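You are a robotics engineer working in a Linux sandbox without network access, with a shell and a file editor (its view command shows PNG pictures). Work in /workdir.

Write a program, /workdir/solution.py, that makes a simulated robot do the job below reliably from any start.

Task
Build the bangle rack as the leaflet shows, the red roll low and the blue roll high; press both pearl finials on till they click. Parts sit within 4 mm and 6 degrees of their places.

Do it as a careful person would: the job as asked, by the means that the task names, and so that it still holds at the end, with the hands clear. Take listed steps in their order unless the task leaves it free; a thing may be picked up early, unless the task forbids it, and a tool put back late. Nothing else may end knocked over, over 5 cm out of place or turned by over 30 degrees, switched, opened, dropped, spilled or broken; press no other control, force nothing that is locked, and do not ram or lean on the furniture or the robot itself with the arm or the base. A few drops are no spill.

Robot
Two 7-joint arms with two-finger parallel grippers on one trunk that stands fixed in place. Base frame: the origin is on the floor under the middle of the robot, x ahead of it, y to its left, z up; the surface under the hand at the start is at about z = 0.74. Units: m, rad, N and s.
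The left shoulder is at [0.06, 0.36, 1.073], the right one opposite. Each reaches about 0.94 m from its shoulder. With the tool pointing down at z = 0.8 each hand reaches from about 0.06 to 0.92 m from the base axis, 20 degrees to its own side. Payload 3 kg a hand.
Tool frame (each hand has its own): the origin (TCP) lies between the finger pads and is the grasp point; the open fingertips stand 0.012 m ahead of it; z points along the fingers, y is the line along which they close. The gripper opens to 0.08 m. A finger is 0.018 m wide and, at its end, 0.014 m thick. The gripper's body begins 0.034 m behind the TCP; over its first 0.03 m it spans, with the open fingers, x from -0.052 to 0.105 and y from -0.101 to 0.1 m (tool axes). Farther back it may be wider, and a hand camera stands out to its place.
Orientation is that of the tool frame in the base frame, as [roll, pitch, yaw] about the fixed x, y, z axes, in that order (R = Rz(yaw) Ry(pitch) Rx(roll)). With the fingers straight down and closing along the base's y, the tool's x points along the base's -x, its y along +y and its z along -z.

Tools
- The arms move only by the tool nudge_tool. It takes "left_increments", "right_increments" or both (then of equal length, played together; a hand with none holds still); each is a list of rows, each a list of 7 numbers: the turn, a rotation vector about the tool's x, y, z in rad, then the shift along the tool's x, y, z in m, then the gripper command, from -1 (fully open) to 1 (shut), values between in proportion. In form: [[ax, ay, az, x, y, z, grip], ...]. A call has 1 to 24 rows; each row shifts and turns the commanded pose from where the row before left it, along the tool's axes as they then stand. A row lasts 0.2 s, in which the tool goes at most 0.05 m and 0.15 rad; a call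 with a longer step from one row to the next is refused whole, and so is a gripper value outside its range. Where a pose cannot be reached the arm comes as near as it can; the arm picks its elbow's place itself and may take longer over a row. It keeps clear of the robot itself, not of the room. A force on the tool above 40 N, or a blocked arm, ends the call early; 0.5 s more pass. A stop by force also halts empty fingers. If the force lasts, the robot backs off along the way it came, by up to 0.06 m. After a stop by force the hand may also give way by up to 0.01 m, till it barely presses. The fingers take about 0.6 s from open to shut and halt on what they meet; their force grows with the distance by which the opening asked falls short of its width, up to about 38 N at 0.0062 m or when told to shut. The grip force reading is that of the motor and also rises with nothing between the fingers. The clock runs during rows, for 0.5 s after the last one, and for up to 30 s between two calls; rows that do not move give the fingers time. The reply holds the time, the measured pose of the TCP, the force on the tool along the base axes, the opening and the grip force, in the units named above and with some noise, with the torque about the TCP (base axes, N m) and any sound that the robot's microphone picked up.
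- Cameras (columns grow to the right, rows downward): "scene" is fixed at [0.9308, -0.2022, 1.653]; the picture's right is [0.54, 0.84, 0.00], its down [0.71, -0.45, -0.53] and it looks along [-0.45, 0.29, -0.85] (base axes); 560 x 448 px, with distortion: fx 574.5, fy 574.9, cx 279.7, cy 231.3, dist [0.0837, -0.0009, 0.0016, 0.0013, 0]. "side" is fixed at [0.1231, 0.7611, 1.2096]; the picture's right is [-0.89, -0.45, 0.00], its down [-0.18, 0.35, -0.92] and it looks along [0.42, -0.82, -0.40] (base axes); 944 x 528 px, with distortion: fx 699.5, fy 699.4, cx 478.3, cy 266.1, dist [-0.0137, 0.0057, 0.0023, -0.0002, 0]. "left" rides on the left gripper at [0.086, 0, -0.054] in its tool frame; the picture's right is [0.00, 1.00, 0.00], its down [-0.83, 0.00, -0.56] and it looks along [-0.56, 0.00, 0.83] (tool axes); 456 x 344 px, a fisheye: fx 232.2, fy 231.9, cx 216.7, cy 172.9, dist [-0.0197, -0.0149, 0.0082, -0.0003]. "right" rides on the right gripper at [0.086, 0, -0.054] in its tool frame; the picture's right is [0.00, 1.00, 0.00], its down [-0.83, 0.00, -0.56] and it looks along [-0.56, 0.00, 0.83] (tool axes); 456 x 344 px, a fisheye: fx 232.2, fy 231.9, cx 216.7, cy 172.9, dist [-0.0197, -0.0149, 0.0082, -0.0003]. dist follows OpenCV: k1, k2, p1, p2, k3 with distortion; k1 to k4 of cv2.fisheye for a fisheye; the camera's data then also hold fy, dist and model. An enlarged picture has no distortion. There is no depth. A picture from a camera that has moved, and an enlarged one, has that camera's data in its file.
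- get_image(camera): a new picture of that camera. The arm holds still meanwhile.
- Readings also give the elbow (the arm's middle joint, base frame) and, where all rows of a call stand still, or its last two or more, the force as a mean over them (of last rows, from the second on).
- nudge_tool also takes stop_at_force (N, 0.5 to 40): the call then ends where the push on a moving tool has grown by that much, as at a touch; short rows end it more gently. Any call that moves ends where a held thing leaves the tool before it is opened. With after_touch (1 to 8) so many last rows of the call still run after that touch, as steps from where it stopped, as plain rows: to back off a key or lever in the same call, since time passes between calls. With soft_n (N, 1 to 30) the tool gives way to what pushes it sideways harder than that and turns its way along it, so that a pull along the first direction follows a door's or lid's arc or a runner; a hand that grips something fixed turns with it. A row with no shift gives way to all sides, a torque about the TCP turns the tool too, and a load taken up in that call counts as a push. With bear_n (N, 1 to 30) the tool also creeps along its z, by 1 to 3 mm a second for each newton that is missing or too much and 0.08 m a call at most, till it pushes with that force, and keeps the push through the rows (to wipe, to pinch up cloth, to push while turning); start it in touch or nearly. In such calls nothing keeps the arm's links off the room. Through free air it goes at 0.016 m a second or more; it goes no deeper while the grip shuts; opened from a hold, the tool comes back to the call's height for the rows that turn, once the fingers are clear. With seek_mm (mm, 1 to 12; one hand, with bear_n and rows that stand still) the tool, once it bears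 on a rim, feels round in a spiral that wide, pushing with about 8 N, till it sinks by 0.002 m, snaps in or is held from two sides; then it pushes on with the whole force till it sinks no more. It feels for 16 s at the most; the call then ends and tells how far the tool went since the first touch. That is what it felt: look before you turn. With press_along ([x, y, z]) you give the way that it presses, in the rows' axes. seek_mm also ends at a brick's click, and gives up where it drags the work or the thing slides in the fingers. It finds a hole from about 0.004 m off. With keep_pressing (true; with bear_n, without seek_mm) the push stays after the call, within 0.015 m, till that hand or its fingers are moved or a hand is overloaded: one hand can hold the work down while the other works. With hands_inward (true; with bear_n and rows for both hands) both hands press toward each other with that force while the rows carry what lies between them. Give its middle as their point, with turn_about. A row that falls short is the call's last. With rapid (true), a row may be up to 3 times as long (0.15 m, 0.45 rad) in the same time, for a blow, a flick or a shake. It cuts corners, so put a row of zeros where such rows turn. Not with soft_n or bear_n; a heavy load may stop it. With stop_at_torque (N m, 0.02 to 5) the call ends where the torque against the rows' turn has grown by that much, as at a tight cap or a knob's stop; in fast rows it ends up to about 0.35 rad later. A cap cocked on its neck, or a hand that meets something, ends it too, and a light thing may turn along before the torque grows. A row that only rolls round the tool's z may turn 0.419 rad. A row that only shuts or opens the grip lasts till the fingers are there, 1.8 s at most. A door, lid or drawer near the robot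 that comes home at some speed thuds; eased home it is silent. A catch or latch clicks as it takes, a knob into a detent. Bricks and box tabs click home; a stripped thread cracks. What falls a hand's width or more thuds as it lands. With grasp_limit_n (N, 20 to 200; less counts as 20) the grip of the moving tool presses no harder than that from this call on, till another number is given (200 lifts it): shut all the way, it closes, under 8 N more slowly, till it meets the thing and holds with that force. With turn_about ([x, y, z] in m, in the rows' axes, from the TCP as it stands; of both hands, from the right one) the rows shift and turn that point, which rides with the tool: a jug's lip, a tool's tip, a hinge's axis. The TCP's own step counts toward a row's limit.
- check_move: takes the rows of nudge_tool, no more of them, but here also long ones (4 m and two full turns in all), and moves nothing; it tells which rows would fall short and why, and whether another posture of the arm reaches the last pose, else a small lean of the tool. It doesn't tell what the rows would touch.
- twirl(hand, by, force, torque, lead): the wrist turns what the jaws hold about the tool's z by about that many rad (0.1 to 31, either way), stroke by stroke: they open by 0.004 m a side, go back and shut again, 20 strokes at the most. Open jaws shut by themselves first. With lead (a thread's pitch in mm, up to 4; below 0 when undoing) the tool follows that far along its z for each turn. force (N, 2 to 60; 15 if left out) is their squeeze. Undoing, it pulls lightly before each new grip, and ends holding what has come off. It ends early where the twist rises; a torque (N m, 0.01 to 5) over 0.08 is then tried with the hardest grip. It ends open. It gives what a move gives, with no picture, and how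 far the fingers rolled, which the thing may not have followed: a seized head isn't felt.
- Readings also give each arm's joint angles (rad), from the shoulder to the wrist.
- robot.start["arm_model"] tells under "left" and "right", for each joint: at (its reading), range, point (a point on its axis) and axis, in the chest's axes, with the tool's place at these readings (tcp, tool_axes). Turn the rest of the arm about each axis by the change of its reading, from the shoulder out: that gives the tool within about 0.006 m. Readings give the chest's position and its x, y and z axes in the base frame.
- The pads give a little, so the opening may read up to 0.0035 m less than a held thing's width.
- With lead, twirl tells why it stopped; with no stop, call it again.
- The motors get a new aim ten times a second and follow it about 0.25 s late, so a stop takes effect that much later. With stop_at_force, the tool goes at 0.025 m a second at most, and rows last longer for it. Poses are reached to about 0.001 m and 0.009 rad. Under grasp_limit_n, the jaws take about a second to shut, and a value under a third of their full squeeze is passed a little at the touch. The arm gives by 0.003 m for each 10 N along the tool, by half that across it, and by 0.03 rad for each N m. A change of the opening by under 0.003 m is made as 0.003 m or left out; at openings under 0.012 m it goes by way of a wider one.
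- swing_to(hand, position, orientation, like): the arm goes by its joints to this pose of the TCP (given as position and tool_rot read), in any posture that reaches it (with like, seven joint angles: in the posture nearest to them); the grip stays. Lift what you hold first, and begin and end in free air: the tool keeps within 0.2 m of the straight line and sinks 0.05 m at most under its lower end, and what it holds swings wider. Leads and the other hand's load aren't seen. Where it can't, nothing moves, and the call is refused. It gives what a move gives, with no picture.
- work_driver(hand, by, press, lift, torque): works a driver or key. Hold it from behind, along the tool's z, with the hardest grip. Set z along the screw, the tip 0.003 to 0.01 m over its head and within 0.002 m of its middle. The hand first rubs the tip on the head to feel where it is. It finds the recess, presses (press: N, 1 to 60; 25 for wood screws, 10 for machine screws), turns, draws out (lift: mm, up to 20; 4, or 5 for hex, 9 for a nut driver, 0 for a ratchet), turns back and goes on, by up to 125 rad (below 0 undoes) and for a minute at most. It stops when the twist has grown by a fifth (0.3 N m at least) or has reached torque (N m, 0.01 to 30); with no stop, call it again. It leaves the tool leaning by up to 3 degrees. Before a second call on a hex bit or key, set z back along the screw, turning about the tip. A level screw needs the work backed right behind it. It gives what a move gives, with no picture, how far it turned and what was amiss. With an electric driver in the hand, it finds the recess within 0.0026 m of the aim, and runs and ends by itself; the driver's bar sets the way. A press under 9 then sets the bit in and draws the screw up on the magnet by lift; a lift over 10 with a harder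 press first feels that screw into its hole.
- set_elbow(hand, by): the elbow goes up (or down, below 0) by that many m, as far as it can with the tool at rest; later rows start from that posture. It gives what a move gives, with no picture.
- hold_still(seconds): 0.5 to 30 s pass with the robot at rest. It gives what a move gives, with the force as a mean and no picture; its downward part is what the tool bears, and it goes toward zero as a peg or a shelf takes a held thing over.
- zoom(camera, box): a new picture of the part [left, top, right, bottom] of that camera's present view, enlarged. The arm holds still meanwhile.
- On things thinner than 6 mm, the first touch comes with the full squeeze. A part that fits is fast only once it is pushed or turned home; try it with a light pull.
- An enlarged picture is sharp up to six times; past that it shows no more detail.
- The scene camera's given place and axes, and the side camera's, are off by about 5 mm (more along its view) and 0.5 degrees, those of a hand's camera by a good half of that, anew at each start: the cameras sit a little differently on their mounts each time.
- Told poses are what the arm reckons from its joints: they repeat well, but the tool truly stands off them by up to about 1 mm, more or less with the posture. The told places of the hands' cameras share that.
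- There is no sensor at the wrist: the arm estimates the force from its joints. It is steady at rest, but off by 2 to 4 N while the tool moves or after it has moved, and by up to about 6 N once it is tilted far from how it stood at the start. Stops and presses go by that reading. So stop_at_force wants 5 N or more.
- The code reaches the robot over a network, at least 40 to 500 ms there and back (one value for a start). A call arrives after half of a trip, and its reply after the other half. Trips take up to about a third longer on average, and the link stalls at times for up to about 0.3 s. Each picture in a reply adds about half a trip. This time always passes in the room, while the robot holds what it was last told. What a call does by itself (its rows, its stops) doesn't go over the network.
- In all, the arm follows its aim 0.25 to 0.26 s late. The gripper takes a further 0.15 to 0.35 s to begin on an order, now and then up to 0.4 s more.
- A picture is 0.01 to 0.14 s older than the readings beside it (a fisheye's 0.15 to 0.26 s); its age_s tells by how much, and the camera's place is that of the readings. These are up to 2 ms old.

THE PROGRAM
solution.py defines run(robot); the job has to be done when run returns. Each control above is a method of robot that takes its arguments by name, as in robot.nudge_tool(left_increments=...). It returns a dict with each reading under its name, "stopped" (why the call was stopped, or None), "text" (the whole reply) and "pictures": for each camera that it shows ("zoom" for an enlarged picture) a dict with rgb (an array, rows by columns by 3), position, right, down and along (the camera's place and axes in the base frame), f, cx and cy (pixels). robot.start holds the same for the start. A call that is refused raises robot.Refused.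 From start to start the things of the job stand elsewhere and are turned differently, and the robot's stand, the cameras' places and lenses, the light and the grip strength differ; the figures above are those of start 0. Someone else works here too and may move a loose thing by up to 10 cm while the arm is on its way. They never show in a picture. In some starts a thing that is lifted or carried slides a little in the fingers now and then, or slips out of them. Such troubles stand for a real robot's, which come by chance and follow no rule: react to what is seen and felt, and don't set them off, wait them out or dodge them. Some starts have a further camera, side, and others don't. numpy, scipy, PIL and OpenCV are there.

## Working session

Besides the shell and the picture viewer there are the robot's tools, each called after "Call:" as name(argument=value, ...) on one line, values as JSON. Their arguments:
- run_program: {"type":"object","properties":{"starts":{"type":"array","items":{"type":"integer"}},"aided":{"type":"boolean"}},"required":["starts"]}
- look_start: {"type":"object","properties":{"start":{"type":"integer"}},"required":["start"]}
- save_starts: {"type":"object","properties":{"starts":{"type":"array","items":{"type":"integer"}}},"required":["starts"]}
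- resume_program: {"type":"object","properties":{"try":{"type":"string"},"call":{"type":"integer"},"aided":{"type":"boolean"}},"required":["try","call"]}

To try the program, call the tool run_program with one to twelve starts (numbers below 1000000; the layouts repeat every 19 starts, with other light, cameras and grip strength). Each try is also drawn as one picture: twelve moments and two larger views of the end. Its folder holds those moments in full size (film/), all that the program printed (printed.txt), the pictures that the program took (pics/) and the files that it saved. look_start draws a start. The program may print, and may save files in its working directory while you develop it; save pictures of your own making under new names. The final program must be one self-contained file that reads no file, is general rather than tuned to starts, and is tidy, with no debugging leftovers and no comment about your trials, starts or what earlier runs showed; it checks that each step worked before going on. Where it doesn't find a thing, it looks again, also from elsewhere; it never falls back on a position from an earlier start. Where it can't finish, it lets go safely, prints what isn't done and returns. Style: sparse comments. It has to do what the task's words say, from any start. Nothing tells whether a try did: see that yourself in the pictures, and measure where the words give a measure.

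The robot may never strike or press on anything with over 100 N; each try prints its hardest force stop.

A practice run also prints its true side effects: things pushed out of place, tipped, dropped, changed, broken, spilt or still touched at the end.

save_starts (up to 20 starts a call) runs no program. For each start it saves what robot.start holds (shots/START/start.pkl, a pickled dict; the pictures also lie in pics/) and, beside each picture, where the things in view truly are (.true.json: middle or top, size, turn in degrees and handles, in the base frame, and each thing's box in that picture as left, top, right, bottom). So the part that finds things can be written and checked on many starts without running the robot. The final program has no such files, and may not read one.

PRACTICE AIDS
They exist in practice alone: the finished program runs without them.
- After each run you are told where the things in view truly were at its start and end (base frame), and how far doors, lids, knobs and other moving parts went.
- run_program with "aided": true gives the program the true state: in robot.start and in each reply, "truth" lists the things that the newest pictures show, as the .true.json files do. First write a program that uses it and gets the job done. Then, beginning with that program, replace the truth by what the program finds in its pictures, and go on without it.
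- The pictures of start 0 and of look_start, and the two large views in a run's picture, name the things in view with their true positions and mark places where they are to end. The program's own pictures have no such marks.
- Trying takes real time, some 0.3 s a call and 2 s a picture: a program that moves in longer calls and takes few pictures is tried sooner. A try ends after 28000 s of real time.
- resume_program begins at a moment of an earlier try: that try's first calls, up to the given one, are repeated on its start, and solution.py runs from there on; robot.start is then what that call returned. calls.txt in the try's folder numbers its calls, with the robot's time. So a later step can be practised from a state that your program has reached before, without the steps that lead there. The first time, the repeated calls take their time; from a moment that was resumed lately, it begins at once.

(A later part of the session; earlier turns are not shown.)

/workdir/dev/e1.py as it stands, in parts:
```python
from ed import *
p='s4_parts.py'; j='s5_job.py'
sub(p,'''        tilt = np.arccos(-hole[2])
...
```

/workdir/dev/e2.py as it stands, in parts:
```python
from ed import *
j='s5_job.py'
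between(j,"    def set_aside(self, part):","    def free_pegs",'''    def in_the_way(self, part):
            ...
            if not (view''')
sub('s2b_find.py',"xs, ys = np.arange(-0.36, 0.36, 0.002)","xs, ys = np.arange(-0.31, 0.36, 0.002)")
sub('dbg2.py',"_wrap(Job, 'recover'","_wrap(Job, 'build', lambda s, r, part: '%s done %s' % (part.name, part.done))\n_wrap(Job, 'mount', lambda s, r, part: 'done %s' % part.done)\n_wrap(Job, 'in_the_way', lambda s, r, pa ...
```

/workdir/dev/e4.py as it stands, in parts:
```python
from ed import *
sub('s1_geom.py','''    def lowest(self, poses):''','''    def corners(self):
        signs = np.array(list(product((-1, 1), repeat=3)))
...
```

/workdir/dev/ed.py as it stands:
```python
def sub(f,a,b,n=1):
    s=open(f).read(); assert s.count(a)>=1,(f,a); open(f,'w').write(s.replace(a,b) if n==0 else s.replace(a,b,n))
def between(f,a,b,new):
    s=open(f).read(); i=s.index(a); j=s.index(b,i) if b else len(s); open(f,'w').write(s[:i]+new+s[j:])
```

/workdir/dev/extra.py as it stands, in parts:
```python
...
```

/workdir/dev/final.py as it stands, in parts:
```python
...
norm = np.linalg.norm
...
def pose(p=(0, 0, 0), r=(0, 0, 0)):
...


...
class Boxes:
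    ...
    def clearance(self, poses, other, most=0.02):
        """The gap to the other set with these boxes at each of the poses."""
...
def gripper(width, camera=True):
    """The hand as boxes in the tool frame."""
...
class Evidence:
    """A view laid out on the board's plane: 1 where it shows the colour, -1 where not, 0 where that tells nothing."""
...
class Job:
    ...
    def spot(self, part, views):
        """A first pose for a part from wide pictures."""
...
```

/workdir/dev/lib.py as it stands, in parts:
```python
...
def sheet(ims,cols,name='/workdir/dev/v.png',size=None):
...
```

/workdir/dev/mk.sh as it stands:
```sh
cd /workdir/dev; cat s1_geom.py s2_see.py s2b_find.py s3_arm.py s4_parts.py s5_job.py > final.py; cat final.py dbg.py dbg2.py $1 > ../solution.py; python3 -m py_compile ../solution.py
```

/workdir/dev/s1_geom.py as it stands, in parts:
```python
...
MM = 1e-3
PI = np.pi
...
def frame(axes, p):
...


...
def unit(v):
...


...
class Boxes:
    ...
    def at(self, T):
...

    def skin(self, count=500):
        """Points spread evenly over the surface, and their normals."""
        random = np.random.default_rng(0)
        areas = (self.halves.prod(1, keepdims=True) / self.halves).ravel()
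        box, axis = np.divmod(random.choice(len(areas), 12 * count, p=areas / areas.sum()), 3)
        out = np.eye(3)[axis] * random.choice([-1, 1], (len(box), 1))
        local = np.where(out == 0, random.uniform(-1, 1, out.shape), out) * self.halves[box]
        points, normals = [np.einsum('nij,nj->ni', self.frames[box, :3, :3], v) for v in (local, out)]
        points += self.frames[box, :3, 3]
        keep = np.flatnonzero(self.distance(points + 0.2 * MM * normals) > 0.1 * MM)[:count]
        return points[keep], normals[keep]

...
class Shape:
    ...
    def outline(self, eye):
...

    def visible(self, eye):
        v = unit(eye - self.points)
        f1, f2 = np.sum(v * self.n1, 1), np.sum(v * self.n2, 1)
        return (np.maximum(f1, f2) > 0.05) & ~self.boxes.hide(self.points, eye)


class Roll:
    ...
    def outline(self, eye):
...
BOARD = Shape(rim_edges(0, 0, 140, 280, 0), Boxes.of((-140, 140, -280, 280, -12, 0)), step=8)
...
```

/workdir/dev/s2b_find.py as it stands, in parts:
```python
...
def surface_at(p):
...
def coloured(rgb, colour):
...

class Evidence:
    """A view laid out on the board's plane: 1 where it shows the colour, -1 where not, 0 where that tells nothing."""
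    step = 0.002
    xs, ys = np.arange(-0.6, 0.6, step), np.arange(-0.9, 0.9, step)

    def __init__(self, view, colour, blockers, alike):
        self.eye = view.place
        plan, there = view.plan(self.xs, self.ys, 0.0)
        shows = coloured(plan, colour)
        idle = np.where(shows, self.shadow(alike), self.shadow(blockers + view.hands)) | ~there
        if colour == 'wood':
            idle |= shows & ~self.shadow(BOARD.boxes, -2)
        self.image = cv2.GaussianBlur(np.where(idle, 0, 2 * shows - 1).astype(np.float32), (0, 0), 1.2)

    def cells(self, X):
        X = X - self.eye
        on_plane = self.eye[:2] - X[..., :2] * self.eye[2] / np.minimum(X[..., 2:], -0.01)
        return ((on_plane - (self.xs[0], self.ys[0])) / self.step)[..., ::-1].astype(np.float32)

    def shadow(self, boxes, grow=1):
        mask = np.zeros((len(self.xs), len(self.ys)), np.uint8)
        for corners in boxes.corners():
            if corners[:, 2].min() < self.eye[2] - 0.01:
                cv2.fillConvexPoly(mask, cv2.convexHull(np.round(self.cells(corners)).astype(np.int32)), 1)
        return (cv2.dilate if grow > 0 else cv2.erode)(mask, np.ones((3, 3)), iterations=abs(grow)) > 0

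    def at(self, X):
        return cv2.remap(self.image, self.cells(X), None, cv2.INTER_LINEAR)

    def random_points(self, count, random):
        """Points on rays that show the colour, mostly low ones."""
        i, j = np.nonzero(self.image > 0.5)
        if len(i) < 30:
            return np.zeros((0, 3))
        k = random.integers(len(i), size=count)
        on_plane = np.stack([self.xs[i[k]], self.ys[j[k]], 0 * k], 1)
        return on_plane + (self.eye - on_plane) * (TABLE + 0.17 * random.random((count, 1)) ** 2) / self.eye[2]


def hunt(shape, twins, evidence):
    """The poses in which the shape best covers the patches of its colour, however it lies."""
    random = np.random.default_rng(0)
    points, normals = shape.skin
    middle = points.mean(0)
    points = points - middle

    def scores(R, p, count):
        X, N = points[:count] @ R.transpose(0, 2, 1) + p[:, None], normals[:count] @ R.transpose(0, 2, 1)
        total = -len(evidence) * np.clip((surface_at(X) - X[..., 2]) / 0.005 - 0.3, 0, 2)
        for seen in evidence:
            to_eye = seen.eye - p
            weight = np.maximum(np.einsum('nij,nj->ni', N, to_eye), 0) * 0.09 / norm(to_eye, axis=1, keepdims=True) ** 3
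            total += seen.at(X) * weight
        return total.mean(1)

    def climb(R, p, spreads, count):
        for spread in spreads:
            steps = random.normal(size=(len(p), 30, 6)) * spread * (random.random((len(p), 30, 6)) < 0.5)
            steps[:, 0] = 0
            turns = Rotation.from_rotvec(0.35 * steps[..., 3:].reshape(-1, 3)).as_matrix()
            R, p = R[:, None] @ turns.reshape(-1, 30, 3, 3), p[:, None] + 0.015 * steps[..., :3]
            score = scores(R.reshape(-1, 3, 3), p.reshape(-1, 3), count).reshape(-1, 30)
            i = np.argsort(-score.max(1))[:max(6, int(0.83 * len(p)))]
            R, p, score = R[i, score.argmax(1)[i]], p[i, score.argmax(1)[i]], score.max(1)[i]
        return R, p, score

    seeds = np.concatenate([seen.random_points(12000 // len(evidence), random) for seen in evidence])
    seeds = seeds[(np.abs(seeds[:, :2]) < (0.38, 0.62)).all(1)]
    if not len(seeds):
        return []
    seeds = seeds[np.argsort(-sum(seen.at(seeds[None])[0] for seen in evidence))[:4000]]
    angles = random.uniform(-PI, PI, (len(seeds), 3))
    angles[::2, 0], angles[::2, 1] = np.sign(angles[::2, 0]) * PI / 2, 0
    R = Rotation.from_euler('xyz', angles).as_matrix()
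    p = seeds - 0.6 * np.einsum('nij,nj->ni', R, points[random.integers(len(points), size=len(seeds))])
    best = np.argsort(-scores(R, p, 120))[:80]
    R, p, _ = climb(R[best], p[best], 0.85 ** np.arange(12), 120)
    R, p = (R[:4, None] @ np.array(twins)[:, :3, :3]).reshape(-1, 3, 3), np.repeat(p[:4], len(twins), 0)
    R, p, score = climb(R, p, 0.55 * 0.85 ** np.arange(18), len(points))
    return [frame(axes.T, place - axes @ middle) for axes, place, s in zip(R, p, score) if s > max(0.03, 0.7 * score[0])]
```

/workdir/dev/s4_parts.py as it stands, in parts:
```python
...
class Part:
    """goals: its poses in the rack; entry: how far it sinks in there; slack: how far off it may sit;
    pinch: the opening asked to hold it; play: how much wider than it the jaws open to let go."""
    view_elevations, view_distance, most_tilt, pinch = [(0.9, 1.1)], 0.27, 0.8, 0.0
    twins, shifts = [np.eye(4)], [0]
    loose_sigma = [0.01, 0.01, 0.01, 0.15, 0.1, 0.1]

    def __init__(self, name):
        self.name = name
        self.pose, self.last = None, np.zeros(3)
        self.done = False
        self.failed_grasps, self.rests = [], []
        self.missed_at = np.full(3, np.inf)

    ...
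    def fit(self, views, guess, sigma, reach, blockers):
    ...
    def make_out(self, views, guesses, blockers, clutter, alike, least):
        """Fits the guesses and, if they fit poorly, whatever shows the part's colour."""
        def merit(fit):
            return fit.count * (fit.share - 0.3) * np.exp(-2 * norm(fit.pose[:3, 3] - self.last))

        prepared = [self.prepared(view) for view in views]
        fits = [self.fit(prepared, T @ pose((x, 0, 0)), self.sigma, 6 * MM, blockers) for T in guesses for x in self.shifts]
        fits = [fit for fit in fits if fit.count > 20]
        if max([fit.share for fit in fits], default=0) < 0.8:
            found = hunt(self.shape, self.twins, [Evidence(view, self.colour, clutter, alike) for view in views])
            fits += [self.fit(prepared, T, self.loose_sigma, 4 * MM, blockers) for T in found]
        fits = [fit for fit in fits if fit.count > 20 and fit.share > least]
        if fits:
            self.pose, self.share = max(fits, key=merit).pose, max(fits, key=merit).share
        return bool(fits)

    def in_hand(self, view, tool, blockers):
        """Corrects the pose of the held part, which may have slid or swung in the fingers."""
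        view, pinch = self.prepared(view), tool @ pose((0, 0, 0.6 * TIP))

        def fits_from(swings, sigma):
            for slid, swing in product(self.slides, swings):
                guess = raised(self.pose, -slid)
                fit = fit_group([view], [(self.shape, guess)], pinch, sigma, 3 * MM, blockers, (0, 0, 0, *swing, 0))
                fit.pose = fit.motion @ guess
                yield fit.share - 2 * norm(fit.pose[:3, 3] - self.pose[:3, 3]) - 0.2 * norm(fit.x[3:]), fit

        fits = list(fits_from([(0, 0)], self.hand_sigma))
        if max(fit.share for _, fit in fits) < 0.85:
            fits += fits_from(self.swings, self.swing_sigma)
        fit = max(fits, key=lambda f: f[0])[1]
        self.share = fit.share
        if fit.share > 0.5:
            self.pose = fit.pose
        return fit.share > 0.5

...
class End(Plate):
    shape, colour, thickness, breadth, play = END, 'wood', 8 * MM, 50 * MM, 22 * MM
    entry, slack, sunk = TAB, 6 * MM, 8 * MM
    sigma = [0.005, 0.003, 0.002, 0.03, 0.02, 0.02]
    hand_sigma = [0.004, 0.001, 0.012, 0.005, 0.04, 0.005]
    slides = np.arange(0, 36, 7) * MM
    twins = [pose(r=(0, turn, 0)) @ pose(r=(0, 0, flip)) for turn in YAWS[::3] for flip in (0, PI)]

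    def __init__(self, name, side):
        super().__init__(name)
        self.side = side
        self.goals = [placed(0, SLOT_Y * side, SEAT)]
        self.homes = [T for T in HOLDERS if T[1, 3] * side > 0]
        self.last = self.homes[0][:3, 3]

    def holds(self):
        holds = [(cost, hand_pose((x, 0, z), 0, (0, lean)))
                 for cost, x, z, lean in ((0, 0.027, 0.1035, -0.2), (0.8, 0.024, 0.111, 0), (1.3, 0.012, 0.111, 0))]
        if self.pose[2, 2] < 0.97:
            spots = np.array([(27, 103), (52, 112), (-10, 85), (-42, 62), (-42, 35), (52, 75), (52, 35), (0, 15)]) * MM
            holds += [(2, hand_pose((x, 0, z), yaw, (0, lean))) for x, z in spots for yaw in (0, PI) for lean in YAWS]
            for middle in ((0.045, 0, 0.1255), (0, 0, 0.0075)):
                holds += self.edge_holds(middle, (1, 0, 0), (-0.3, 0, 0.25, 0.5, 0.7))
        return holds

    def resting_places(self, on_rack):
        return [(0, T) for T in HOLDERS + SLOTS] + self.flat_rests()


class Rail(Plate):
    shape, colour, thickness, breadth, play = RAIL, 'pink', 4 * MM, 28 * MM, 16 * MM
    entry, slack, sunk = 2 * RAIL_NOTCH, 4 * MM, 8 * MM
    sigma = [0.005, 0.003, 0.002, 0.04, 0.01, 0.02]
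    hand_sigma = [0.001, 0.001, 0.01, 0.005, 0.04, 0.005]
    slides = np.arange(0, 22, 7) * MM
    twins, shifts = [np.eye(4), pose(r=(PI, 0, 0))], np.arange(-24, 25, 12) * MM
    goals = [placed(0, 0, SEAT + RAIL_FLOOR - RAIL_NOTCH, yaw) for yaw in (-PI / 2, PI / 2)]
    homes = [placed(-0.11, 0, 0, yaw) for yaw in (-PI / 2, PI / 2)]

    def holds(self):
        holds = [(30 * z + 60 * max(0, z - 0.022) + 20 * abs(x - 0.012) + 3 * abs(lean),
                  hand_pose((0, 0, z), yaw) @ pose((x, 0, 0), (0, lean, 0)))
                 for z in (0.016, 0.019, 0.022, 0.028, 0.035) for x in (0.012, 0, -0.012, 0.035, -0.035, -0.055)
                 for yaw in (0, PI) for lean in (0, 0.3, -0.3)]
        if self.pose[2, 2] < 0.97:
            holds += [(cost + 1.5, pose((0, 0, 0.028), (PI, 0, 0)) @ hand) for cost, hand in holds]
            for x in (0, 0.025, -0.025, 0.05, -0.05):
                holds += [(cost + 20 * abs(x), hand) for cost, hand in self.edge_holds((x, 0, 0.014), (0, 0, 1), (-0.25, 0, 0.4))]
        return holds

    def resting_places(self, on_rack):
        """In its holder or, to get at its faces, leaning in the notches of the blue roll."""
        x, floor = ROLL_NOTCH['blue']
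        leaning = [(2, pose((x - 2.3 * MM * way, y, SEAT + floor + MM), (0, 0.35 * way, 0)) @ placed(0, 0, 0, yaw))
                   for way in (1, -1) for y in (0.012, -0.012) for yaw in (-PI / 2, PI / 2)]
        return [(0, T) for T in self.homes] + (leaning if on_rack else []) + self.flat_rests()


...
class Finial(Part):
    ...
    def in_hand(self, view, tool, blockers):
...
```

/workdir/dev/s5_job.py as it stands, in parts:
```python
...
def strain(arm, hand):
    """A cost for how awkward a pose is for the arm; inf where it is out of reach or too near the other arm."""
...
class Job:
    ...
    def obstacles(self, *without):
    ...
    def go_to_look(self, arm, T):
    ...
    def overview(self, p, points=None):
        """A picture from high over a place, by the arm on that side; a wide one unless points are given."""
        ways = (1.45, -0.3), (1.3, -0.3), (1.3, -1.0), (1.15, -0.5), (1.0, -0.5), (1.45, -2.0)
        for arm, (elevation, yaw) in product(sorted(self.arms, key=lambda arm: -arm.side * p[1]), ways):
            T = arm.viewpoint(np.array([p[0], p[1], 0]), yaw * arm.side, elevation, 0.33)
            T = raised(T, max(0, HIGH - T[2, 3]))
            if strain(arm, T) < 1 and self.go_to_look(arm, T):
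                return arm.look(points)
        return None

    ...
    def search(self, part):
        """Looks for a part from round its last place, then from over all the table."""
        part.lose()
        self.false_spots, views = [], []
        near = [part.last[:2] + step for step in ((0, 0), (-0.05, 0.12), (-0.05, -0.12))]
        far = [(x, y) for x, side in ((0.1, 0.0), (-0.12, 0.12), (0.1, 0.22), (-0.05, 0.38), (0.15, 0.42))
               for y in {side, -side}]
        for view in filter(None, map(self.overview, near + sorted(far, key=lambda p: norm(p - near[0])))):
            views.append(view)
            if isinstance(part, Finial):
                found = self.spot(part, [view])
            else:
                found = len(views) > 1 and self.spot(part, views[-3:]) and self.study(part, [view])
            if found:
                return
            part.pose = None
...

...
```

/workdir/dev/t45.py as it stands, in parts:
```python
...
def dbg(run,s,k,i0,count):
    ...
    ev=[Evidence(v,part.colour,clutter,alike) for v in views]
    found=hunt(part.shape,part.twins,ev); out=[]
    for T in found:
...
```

View /workdir/dev/v.png

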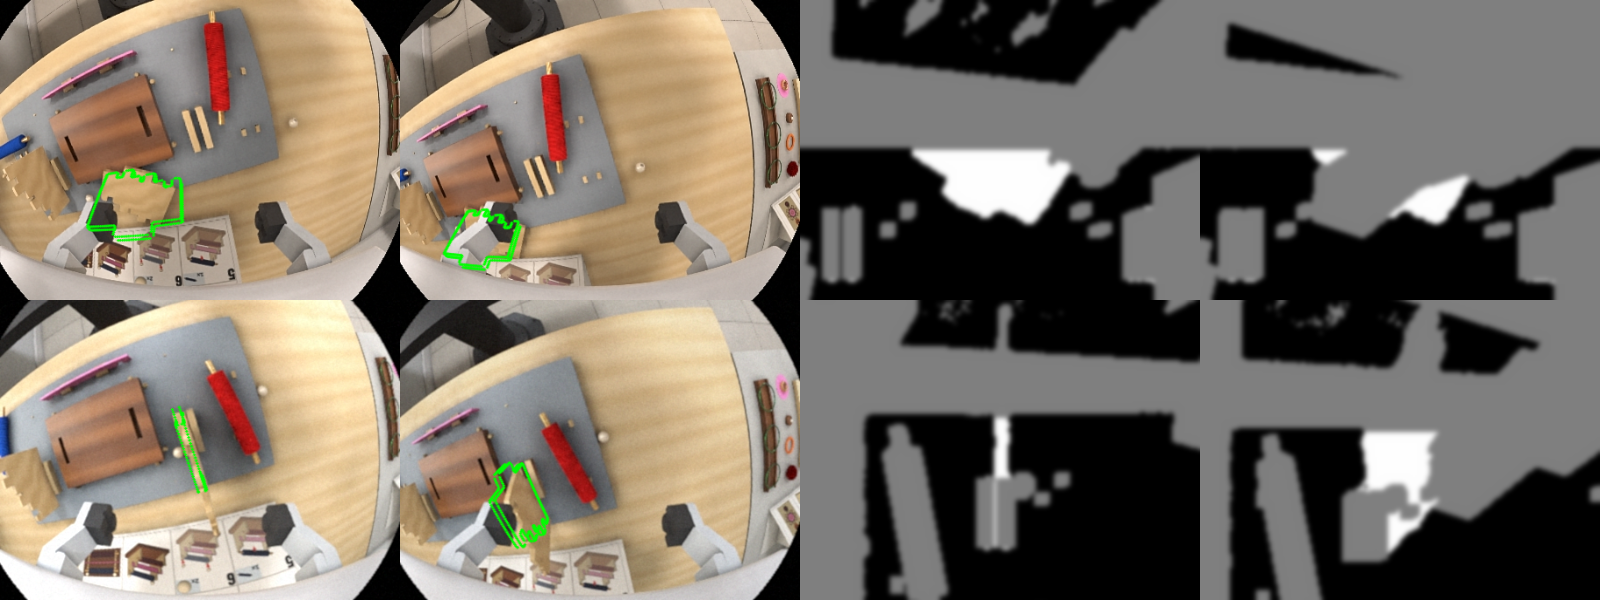

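```bash
cd /workdir/dev; python3 - <<'E'
from ed import *
between('s2b_find.py','class Evidence:','    def cells(self, X):','''class Evidence:
    """A view laid out on the board's plane.

    image is 1 where it shows the colour, -1 where not and 0 where that tells nothing; lines holds the edges' directions.
    """
    step = 0.002
    xs, ys = np.arange(-0.6, 0.6, step), np.arange(-0.9, 0.9, step)

    def __init__(self, view, colour, blockers, alike):
        self.eye = view.place
        plan, there = view.plan(self.xs, self.ys, 0.0)
        shows, hidden = coloured(plan, colour), self.shadow(blockers + view.hands) | ~there
        idle = np.where(shows, self.shadow(alike) | ~there, hidden)
        if colour == 'wood':
            idle |= shows & ~self.shadow(BOARD.boxes, -2)
        self.image = cv2.GaussianBlur(np.where(idle, 0, 2 * shows - 1).astype(np.float32), (0, 0), 1.2)
        light = cv2.GaussianBlur(np.log(plan + 15), (0, 0), 0.6)
        slope = np.gradient(light, axis=1) + 1j * np.gradient(light, axis=0)
        lines = -(slope ** 2).mean(2) / ((np.abs(slope) ** 2).mean(2) + 0.025 ** 2) * ~hidden
        self.lines = cv2.GaussianBlur(np.dstack([lines.real, lines.imag]).astype(np.float32), (0, 0), 1.0)

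''')
sub('s2b_find.py','''    def random_points(self''','''    def along(self, X, tangents):
        """How well edges run along the tangents there."""
        cells = self.cells(X)
        u, v = np.moveaxis(self.cells(X + MM * tangents) - cells, -1, 0)
        lines = cv2.remap(self.lines, cells, None, cv2.INTER_LINEAR)
        return (lines[..., 0] * (u * u - v * v) + lines[..., 1] * 2 * u * v) / (u * u + v * v + 0.05)

    def random_points(self''')
between('s2b_find.py','def hunt(',None,'''def hunt(shape, twins, evidence):
    """The poses in which the shape best covers the patches of its colour and their edges, however it lies."""
    random = np.random.default_rng(0)
    middle = shape.skin[0].mean(0)
    points, normals = np.float32([shape.skin[0] - middle, shape.skin[1]])
    rim, tangents, sides = np.float32(shape.rim(150)) - np.float32([middle, np.zeros(3), np.zeros(3)])[:, None]

    def scores(R, p, count, edges):
        turn, p = np.float32(R.transpose(0, 2, 1)), np.float32(p[:, None])
        X, N = points[:count] @ turn + p, normals[:count] @ turn
        over = X[..., 2] - surface_at(X)
        total = -len(evidence) * (np.clip(-over / 0.005 - 0.3, 0, 2).mean(1) + np.clip(over.min(1) - 0.02, 0, 0.04))
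        for seen in evidence:
            to_eye = seen.eye - p[:, 0]
            nearness = 0.09 / (to_eye ** 2).sum(1)
            facing = np.float32(unit(to_eye)[..., None])
            total += nearness * (seen.at(X) * np.maximum(N @ facing, 0)[..., 0]).mean(1)
            if edges:
                shown = (sides @ turn @ facing)[..., 0] > -0.2
                total += np.sqrt(nearness) * edges * (seen.along(rim @ turn + p, tangents @ turn) * shown).mean(1)
        return total

    def climb(R, p, spreads, *detail):
        for spread in spreads:
            steps = random.normal(size=(len(p), 24, 6)) * spread * (random.random((len(p), 24, 6)) < 0.5)
            steps[:, 0] = 0
            turns = Rotation.from_rotvec(0.3 * steps[..., 3:].reshape(-1, 3)).as_matrix()
            R, p = R[:, None] @ turns.reshape(-1, 24, 3, 3), p[:, None] + 0.015 * steps[..., :3]
            score = scores(R.reshape(-1, 3, 3), p.reshape(-1, 3), *detail).reshape(-1, 24)
            i = np.argsort(-score.max(1))[:max(8, int(0.87 * len(p)))]
            R, p, score = R[i, score.argmax(1)[i]], p[i, score.argmax(1)[i]], score.max(1)[i]
        return R, p, score

    seeds = np.concatenate([seen.random_points(30000 // len(evidence), random) for seen in evidence])
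    seeds = seeds[(np.abs(seeds[:, :2]) < (0.38, 0.62)).all(1)]
    if not len(seeds):
        return []
    seeds = seeds[np.argsort(-sum(seen.at(seeds[None])[0] for seen in evidence))[:15000]]
    angles = random.uniform(-PI, PI, (len(seeds), 3))
    angles[0::3, 0], angles[0::3, 1], angles[1::3, 0] = np.sign(angles[0::3, 0]) * PI / 2, 0, 0
    R = Rotation.from_euler('xyz', angles).as_matrix()
    p = seeds - 0.8 * np.einsum('nij,nj->ni', R, points[random.integers(len(points), size=len(seeds))])
    best = np.argsort(-scores(R, p, 100, 0))[:300]
    R, p, _ = climb(R[best], p[best], 0.87 ** np.arange(5), 100, 0)
    R, p, _ = climb(R, p, 0.55 * 0.9 ** np.arange(10), 150, EDGES)
    R, p = (R[:6, None] @ np.array(twins)[:, :3, :3]).reshape(-1, 3, 3), np.repeat(p[:6], len(twins), 0)
    R, p, score = climb(R, p, 0.55 * 0.88 ** np.arange(20), 300, EDGES)
    return [frame(axes.T, place - axes @ middle) for axes, place, s in zip(R, p, score) if s > max(0.03, 0.7 * score[0])]
EDGES=0.6
''')
sub('s2b_find.py',"""        X = X - self.eye
        on_plane = self.eye[:2] - X[..., :2] * self.eye[2] / np.minimum(X[..., 2:], -0.01)
        return ((on_plane - (self.xs[0], self.ys[0])) / self.step)[..., ::-1].astype(np.float32)
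""","""        x, y, z = self.eye.tolist()
        stretch = z / self.step / np.maximum(z - X[..., 2], 0.01)
        return np.stack([(X[..., 1] - y) * stretch + float(y - self.ys[0]) / self.step,
                         (X[..., 0] - x) * stretch + float(x - self.xs[0]) / self.step], -1).astype(np.float32)
""")
sub('s1_geom.py',"""    def visible(self, eye):
        v = unit(eye - self.points)""","""    def rim(self, count):
        \"\"\"Points on the edges, their tangents and the sides that they show to.\"\"\"
        i = np.linspace(0, len(self.points) - 1, count).astype(int)
        return self.points[i], self.tangents[i], unit(self.n1 + self.n2)[i]

    def visible(self, eye):
        v = unit(eye - self.points)""")
sub('s1_geom.py',"""    def visible(self, eye):
        P = self.outline(eye)[0]
        v = eye - P""","""    def rim(self, count):
        return np.zeros((3, 1, 3))

    def visible(self, eye):
        P = self.outline(eye)[0]
        v = eye - P""")
sub('s1_geom.py','def skin(self, count=500):','def skin(self, count=300):')
E
python3 t45.py 2
```

```text
15 [132.  -1.  12.] 100 2 110>120/0.50 106>112/0.49 102>99/0.45 98>99/0.45 96>97/0.43 110>113/0.39 115>115/0.43 85>90/0.41 2.0s
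16 [ 86. 150.  72.] 21 2 2>2/0.76 2>2/0.77 2>2/0.77 2>2/0.77 5>7/0.56 5>4/0.61 5>5/0.61 4>3/0.56 2.0s
1 [ 45. 150.  70.] 0 2 13>17/0.46 3>1/0.79 11>15/0.34 15>17/0.43 17>20/0.41 17>20/0.42 17>19/0.40 18>17/0.43 2.0s
3 [ 31. 181.  19.] 101 2 1>1/0.96 1>1/0.96 1>1/0.96 1>1/0.96 1>1/0.96 2>1/0.96 1.9s
10 [ 44. 150.  70.] 0 2 4>3/0.82 3>3/0.82 29>28/0.40 29>27/0.42 11>17/0.39 12>13/0.42 15>23/0.39 6>3/0.82 2.1s
12 [ 38. 181.  31.] 80 2 2>2/0.88 2>2/0.88 2>2/0.88 2>2/0.88 2>2/0.88 4>2/0.88 3>2/0.88 6>2/0.88 2.2s
13 [-40. -75.  26.] 90 2 1>1/0.97 1>1/0.97 1>1/0.97 1>1/0.97 1>1/0.97 1>1/0.97 1>1/0.97 1>1/0.97 2.3s
18 [ 25. 113.  70.] 0 2 29>29/0.52 15>13/0.48 15>13/0.49 15>13/0.49 28>33/0.50 26>28/0.47 1>1/0.81 8>6/0.44 1.9s
13 [ 94. 137.  72.] 25 2 2>1/0.85 3>1/0.84 21>24/0.33 16>13/0.40 24>25/0.38 17>14/0.37 19>20/0.38 17>19/0.36 2.1s
6 [ 26. 112.  70.] 0 2 3>1/0.88 2>1/0.87 3>1/0.88 12>12/0.34 14>15/0.40 13>14/0.37 2>3/0.46 16>13/0.49 2.0s
10 [  21. -113.   86.] 11 2 2>2/0.80 2>2/0.80 24>20/0.37 26>27/0.40 25>27/0.39 20>17/0.38 32>32/0.41 30>26/0.40 2.2s
12 [  27. -185.   32.] 80 2 2>1/0.95 2>1/0.95 2>1/0.95 1>1/0.95 2>1/0.95 3>1/0.95 2>1/0.95 3>1/0.95 2.2s
```

```bash
cd /workdir/dev; python3 - <<'E'
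from ed import *
sub('s2b_find.py',"[:max(8, int(0.87 * len(p)))]","[:max(10, int(0.9 * len(p)))]")
sub('s2b_find.py',"0))[:300]","0))[:700]")
sub('s2b_find.py',"(R[:6, None] @ np.array(twins)[:, :3, :3]).reshape(-1, 3, 3), np.repeat(p[:6], len(twins), 0)","(R[:12, None] @ np.array(twins)[:, :3, :3]).reshape(-1, 3, 3), np.repeat(p[:12], len(twins), 0)")
sub('s2b_find.py',"0.55 * 0.9 ** np.arange(10), 150","0.55 * 0.93 ** np.arange(16), 150")
sub('s2b_find.py',"0.55 * 0.88 ** np.arange(20), 300","0.55 * 0.91 ** np.arange(28), 300")
sub('s2b_find.py',"EDGES=0.6","import os; EDGES=float(os.environ.get('EDGES',0.6))")
E
(EDGES=0.6 python3 t45.py 3 > o2.txt & EDGES=1.3 python3 t45.py 3 > o3.txt; wait); cut -c1-120 o2.txt o3.txt
```

```text
15 [132.  -1.  12.] 100 3 90>92/0.40 91>86/0.44 90>93/0.39 87>90/0.39 98>102/0.34 94>89/0.39 96>100/0.34 76>74/0.39 77>7
16 [ 86. 150.  72.] 21 2 3>2/0.76 2>2/0.77 2>2/0.77 2>2/0.76 2>2/0.76 2>2/0.76 2>2/0.77 2>2/0.77 2>2/0.76 3>2/0.76 4.6s
1 [ 45. 150.  70.] 0 2 2>1/0.80 11>17/0.47 11>17/0.49 11>17/0.44 2>1/0.79 2>1/0.80 12>17/0.48 2>1/0.79 11>17/0.48 11>15/
3 [ 31. 181.  19.] 101 3 1>1/0.90 1>1/0.90 1>1/0.90 1>1/0.90 1>1/0.90 1>1/0.90 2>1/0.91 1>1/0.91 1>1/0.90 1>1/0.90 6.3s
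10 [ 44. 150.  70.] 0 2 3>3/0.82 3>3/0.82 4>3/0.82 4>3/0.82 3>3/0.82 29>28/0.38 2>3/0.82 29>28/0.38 28>29/0.42 29>27/0.4
12 [ 38. 181.  31.] 80 2 2>2/0.88 2>2/0.88 2>2/0.88 2>2/0.88 2>2/0.88 2>2/0.88 2>2/0.88 3>2/0.88 2>2/0.88 2>2/0.88 4.7s
13 [-40. -75.  26.] 90 2 1>1/0.97 1>1/0.97 1>1/0.97 1>1/0.97 1>1/0.97 1>1/0.97 1>1/0.97 1>1/0.97 1>1/0.97 1>1/0.97 4.5s
18 [ 25. 113.  70.] 0 3 1>1/0.79 1>1/0.79 1>1/0.79 1>1/0.79 1>1/0.79 1>1/0.79 1>1/0.79 1>1/0.79 1>1/0.79 1>1/0.78 6.4s
13 [ 94. 137.  72.] 25 3 1>1/0.83 1>1/0.83 1>1/0.83 1>1/0.84 1>1/0.83 2>1/0.84 1>1/0.84 1>1/0.84 1>1/0.83 2>1/0.84 7.3s
6 [ 26. 112.  70.] 0 3 3>1/0.89 2>1/0.89 3>1/0.89 2>1/0.89 2>1/0.89 2>1/0.89 2>1/0.89 2>1/0.89 2>1/0.89 2>1/0.89 5.9s
10 [  21. -113.   86.] 11 3 2>3/0.82 2>3/0.82 2>3/0.82 2>3/0.82 2>3/0.82 2>3/0.82 2>3/0.82 3>3/0.82 2>3/0.81 2>3/0.82 6.
12 [  27. -185.   32.] 80 2 2>1/0.95 2>1/0.95 2>1/0.95 2>1/0.95 2>1/0.95 2>1/0.95 1>1/0.95 2>1/0.95 1>1/0.95 2>1/0.95 4.
15 [132.  -1.  12.] 100 3 2>2/0.88 3>2/0.88 1>2/0.88 12>10/0.50 7>4/0.60 8>5/0.60 6.4s
16 [ 86. 150.  72.] 21 2 2>2/0.76 2>2/0.77 3>2/0.77 3>2/0.77 2>2/0.76 2>2/0.76 3>2/0.77 3>2/0.77 3>2/0.76 3>2/0.77 4.8s
1 [ 45. 150.  70.] 0 2 2>1/0.79 2>1/0.79 2>1/0.80 2>1/0.79 2>1/0.79 45>42/0.38 18>20/0.42 38>39/0.38 18>23/0.42 18>20/0.
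3 [ 31. 181.  19.] 101 3 2>1/0.90 1>1/0.90 1>1/0.90 1>1/0.90 2>1/0.90 1>1/0.90 1>1/0.90 1>1/0.90 2>1/0.90 1>1/0.90 6.2s
10 [ 44. 150.  70.] 0 2 4>3/0.82 4>3/0.82 4>3/0.82 3>3/0.82 4>3/0.82 15>23/0.40 12>18/0.43 12>18/0.43 30>31/0.40 30>31/0
12 [ 38. 181.  31.] 80 2 2>2/0.88 2>2/0.88 2>2/0.88 2>2/0.88 1>2/0.88 2>2/0.88 1>2/0.88 1>2/0.88 2>2/0.88 1>2/0.88 4.7s
13 [-40. -75.  26.] 90 2 1>1/0.97 1>1/0.97 1>1/0.97 1>1/0.97 1>1/0.97 1>1/0.97 1>1/0.97 1>1/0.97 1>1/0.97 1>1/0.97 4.8s
18 [ 25. 113.  70.] 0 3 1>1/0.78 1>1/0.79 1>1/0.79 1>1/0.79 1>1/0.79 1>1/0.79 1>1/0.78 1>1/0.79 1>1/0.79 1>1/0.79 6.2s
13 [ 94. 137.  72.] 25 3 1>1/0.84 1>1/0.84 1>1/0.84 1>1/0.83 1>1/0.84 2>1/0.84 3>1/0.84 4>1/0.84 9>10/0.53 27>28/0.61 7.
6 [ 26. 112.  70.] 0 3 2>1/0.89 2>1/0.89 2>1/0.89 1>1/0.89 2>1/0.89 2>1/0.89 1>1/0.89 0>1/0.89 2>1/0.90 16>15/0.33 6.1s
10 [  21. -113.   86.] 11 3 2>3/0.82 2>3/0.81 2>3/0.82 2>3/0.82 2>3/0.82 2>3/0.82 2>3/0.82 2>3/0.82 2>3/0.82 2>3/0.81 6.
12 [  27. -185.   32.] 80 2 1>1/0.95 1>1/0.95 1>1/0.95 2>1/0.95 1>1/0.95 1>1/0.95 2>1/0.95 2>1/0.95 2>1/0.95 2>1/0.95 4.
```

```bash
cd /workdir/dev; python3 - <<'E'
from ed import *
sub('s2b_find.py',"import os; EDGES=float(os.environ.get('EDGES',0.6))\n","")
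sub('s2b_find.py',"150, EDGES)","150, 1.3)")
sub('s2b_find.py',"300, EDGES)","300, 1.3)")
sub('s5_job.py',"((0, 0), (-0.05, 0.12), (-0.05, -0.12))","((0, 0), (0.05, -0.11), (0.05, 0.11))")
sub('s5_job.py',"            if strain(arm, T) < 1 and self.go_to_look(arm, T):","            if gripper(0.08).clearance(T, self.obstacles()) > 0.015 and strain(arm, T) < 1 and self.go_to_look(arm, T):")
E
cat t31.py | head -30; (python3 t44.py 2 > o2.txt & timeout 500 python3 t31.py > o3.txt 2>&1; wait); cut -c1-150 o2.txt; cut -c1-170 o3.txt | tail -22
```

```text
from t22 import *
import os
def err(part,l):
    key = {End: 'rack end', Rail: 'tie rail', BangleRoll: 'bangle roll', Finial: 'pearl finial'}[type(part)]
    c = apply(part.pose, {End: (0.005, 0, 0.0705), Rail: (0, 0, 0.014)}.get(type(part), (0, 0, 0)))
    return min(norm(np.array(t['centre'])-l['P']-c) for x in l['tr'] for t in x if t['name']==key)*1e3
for d in sorted(glob.glob('/workdir/runs/01[56]_start*')):
    run,s=os.path.basename(d).split('_start'); s=int(s)
    job,L=job_from(run,s,16)
    idx=[i for i in range(17) if L[i]['picture'].get('model')=='fisheye']; idx=[idx[1],idx[2],idx[-2],idx[-1]]
    views=[view_of(L[i]) for i in idx]; l=dict(P=L[16]['P'],tr=[L[i]['truth'] for i in idx])
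    job.overviews=views; job.leaflet=LEAFLET.at(placed(0.17,0,TABLE))
    job.search=lambda part,views=(): None if isinstance(part,Finial) else job.spot(part,views)
    t=time.time(); job.survey()
    print(run,s,idx,['None' if p.pose is None else '%.2f/%.1f'%(p.share,err(p,l)) for p in job.parts[:5]],round(time.time()-t,1),flush=True)
13 left end [ 94. 137.  72.] 5 1mm/0.85 1mm/0.86 2mm/0.86 1mm/0.88 5.0s
6 left end [ 26. 112.  70.] 5 1mm/0.89 1mm/0.93 - - 4.9s
10 right end [  21. -113.   86.] 5 - 3mm/0.84 3mm/0.83 3mm/0.82 3.1s
12 right end [  27. -185.   32.] 2 1mm/0.95 3.0s
4 right end [-41. -75.  26.] 5 1mm/0.52 - - - 0.7s
7 tie rail [-88.  -1.  14.] 1 105mm/0.78 3.1s
14 tie rail [-66.   0.  36.] 4 103mm/0.64 112mm/0.61 74mm/0.63 5.3s
2 tie rail [-87.   0.  14.] 2 47mm/0.68 5.3s
0 tie rail [-66.   1.  36.] 2 94mm/0.65 5.3s
4 right end [  70. -362.    9.] 5 - - - - 0.6s
12 right end [  78. -360.   -8.] 5 131mm/0.50 - 395mm/0.72 169mm/0.61 5.4s
           ~~~~~~~~~~~~~~~~~^^^^^^
  File "/workdir/dev/s5_job.py", line 324, in study_finial
    view = self.close_look(part, rays)
  File "/workdir/dev/s5_job.py", line 298, in close_look
    if self.go_to_look(arm, T):
       ~~~~~~~~~~~~~~~^^^^^^^^
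  File "/workdir/dev/s5_job.py", line 202, in go_to_look
    if self.use(arm).width < 0.075:
       ~~~~~~~~^^^^^
  File "/workdir/dev/s5_job.py", line 147, in use
    other.park()
    ~~~~~~~~~~^^
  File "/workdir/dev/s3_arm.py", line 310, in park
    self.swing(inv(self.eye.board) @ self.rest)
    ~~~~~~~~~~^^^^^^^^^^^^^^^^^^^^^^^^^^^^^^^^^
  File "/workdir/dev/s3_arm.py", line 220, in swing
    reply = self.rig.call('swing_to', hand=self.name, position=aim[:3, 3].tolist(), like=q.tolist(),
                          orientation=Rotation.from_matrix(aim[:3, :3]).as_euler('xyz').tolist())
  File "/workdir/dev/s3_arm.py", line 69, in call
    except self.robot.Refused as refusal:
           ^^^^^^^^^^^^^^^^^^
AttributeError: 'FakeRobot' object has no attribute 'Refused'
```

```bash
cd /workdir/dev; python3 - <<'E'
from ed import *
sub('s2b_find.py',"def hunt(shape, twins, evidence):","def hunt(shape, twins, edges, evidence):")
sub('s2b_find.py',"150, 1.3)","150, edges)")
sub('s2b_find.py',"300, 1.3)","300, edges)")
sub('s2b_find.py',"def scores(R, p, count, edges):","def scores(R, p, count, weight):")
sub('s2b_find.py',"            if edges:\n","            if weight:\n")
sub('s2b_find.py',"np.sqrt(nearness) * edges *","np.sqrt(nearness) * weight *")
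sub('s4_parts.py',"hunt(self.shape, self.twins, [","hunt(self.shape, self.twins, self.edge_weight, [")
sub('s4_parts.py',"    twins, shifts = [np.eye(4)], [0]\n","    twins, shifts, edge_weight = [np.eye(4)], [0], 0\n")
sub('s4_parts.py',"for flip in (0, PI)]\n","for flip in (0, PI)]\n    edge_weight = 1.3\n")
sub('t45.py',"hunt(part.shape,part.twins,ev)","hunt(part.shape,part.twins,part.edge_weight,ev)")
sub('t31.py',"    job.search=lambda part,views=(): None if isinstance(part,Finial) else job.spot(part,views)\n","    job.search=lambda part: None; job.study=lambda part: False\n")
E
cat > t46.py <<'E'
from t45 import *
C=[('021',14,2,43),('021',2,2,None),('021',0,2,None)]
ims=[]
for w in (0,0.3):
    Rail.edge_weight=w
    ims=[dbg(*c,2) for c in C]
sheet(sum(ims,[]),4)
E
(python3 t46.py > o2.txt & timeout 500 python3 t31.py > o3.txt 2>&1; wait); cut -c1-150 o2.txt; cut -c1-170 o3.txt | tail -22
```

```text
14 [-66.   0.  36.] 0 2 2>4/0.43 6>16/0.62 6>17/0.64 10>9/0.67 69>61/0.48 72>65/0.47 81>82/0.55 82>82/0.53 80>81/0.55 76>74/0.49 2.6s
2 [-87.   0.  14.] 0 2 0>2/0.91 1>2/0.96 1>2/0.97 1>2/0.92 2>2/0.95 3>2/0.98 4>3/0.54 3>4/0.54 5>4/0.55 6>4/0.55 2.9s
0 [-66.   1.  36.] 0 2 8>7/0.58 9>7/0.57 7>7/0.57 10>7/0.59 4>2/0.87 13>8/0.61 12>4/0.87 3>2/0.88 3>2/0.87 21>5/0.86 2.6s
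14 [-66.   0.  36.] 0 2 93>89/0.56 93>93/0.54 91>92/0.53 92>89/0.53 86>88/0.54 87>88/0.54 90>88/0.52 92>85/0.57 83>85/0.53 79>87/0.51 3.9s
2 [-87.   0.  14.] 0 2 2>2/0.99 2>2/0.98 2>2/0.98 3>2/0.98 5>2/0.98 5>3/0.98 1>2/0.97 1>3/0.97 2>2/0.97 4>2/0.97 3.7s
0 [-66.   1.  36.] 0 2 100>91/0.64 100>92/0.66 98>92/0.65 100>85/0.55 100>85/0.60 100>88/0.56 93>77/0.56 101>92/0.62 97>93/0.56 96>90/0.64 4.0s
015 1 [7, 8, 15, 16] ['0.89/0.9', '0.82/1.0', '0.94/1.1', '0.87/1.3', '0.88/0.9'] 12.7
015 11 [7, 8, 15, 16] ['0.85/0.5', '0.85/0.8', '0.93/0.9', '0.82/1.6', '0.60/9.1'] 12.2
015 12 [7, 8, 15, 16] ['0.91/1.1', '0.78/1.5', '0.89/1.6', '0.87/2.0', '0.82/1.4'] 20.9
015 2 [7, 8, 15, 16] ['0.88/0.2', '0.90/1.0', '0.83/1.5', '0.83/2.9', '0.75/2.8'] 12.5
016 10 [7, 8, 15, 16] ['0.75/1.9', '0.64/2.2', '0.63/2.9', '0.74/3.1', '0.65/2.8'] 31.6
016 13 [7, 8, 15, 16] ['0.89/0.9', '0.84/1.2', '0.78/1.5', '0.77/1.6', '0.88/0.9'] 15.4
016 14 [7, 8, 15, 16] ['0.84/0.8', '0.79/1.2', '0.85/2.2', '0.75/1.3', '0.59/5.1'] 21.3
016 15 [7, 8, 15, 16] ['0.73/2.3', '0.71/1.0', '0.72/15.8', '0.81/3.5', '0.76/3.6'] 33.2
016 17 [7, 8, 15, 16] ['0.89/0.7', '0.89/0.9', '0.83/0.7', '0.70/3.0', '0.77/2.0'] 12.3
016 3 [7, 8, 15, 16] ['0.80/0.6', '0.81/1.0', '0.83/1.1', '0.72/1.8', '0.88/0.7'] 20.5
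016 4 [7, 8, 15, 16] ['0.86/0.8', '0.87/1.3', '0.85/1.2', '0.94/0.6', '0.66/5.0'] 12.0
016 5 [7, 8, 15, 16] ['0.86/1.1', '0.83/0.9', '0.81/1.1', '0.81/1.7', '0.58/2.4'] 12.4
016 6 [7, 8, 15, 16] ['0.85/0.4', '0.79/1.7', '0.80/0.6', '0.68/6.6', '0.59/7.0'] 20.8
016 7 [7, 8, 15, 16] ['0.87/0.4', '0.84/1.2', '0.80/0.5', '0.79/1.8', '0.87/2.1'] 7.5
016 8 [7, 8, 15, 16] ['0.79/1.5', '0.80/1.5', '0.79/1.6', '0.77/1.9', '0.72/3.8'] 21.2
016 9 [7, 8, 15, 16] ['0.91/1.6', '0.83/1.7', '0.85/2.0', '0.68/1.8', '0.76/10.8'] 7.7
```

View /workdir/dev/v.png

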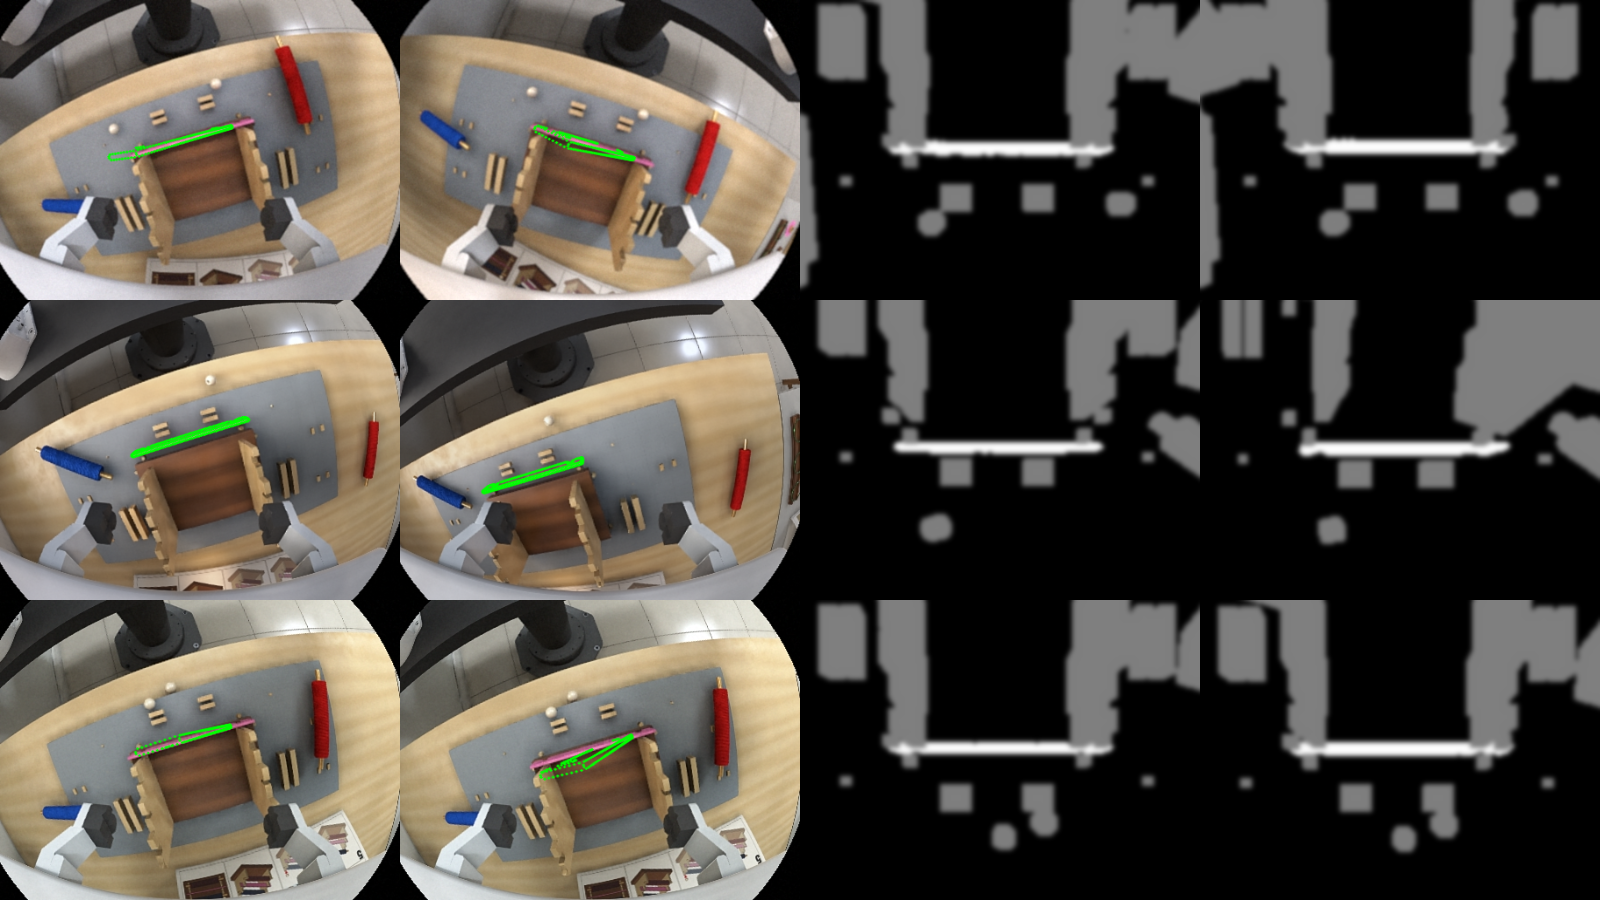

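```bash
cd /workdir/dev; python3 - <<'E'
from ed import *
between('s4_parts.py','        def merit(fit):','    def in_hand(self, view, tool, blockers):','''        def merit(fit):
            return fit.count * (fit.share - 0.3) * np.exp(-2 * norm(fit.pose[:3, 3] - self.last)) * (1 if fit in expected else 0.9)

        prepared = [self.prepared(view) for view in views]
        expected = [self.fit(prepared, T, self.sigma, 6 * MM, blockers) for T in guesses]
        fits = expected + [self.fit(prepared, T @ pose((x, 0, 0)), self.sigma, 6 * MM, blockers) for T in guesses for x in self.shifts]
        if max([fit.share for fit in fits if fit.count > 20], default=0) < 0.8:
            evidence = [Evidence(view, self.colour, clutter, alike) for view in views]
            found = hunt(self.shape, self.twins, self.edge_weight, evidence)
            fits += [self.fit(prepared, T, self.loose_sigma, 4 * MM, blockers) for T in found]
        fits = [fit for fit in fits if fit.count > 20 and fit.share > least]
        if fits:
            self.pose, self.share = max(fits, key=merit).pose, max(fits, key=merit).share
        return bool(fits)

''')
sub('s4_parts.py',"[np.eye(4)], [0], 0","[np.eye(4)], [], 0")
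sub('s4_parts.py',"np.arange(-24, 25, 12) * MM","np.array([-24, -12, 12, 24]) * MM")
E
sed -i "s#runs/01\[56\]_start\*#runs/016_start1[05]#" t31.py; python3 t31.py; sed -i "s#runs/016_start1\[05\]#runs/01[56]_start*#" t31.py; sh mk.sh extra.py
```

```text
016 10 [7, 8, 15, 16] ['0.74/2.0', '0.63/2.1', '0.59/2.0', '0.74/3.1', '0.65/2.9'] 22.0
016 15 [7, 8, 15, 16] ['0.73/2.3', '0.71/1.0', '0.72/15.8', '0.81/3.5', '0.76/3.6'] 21.6
```

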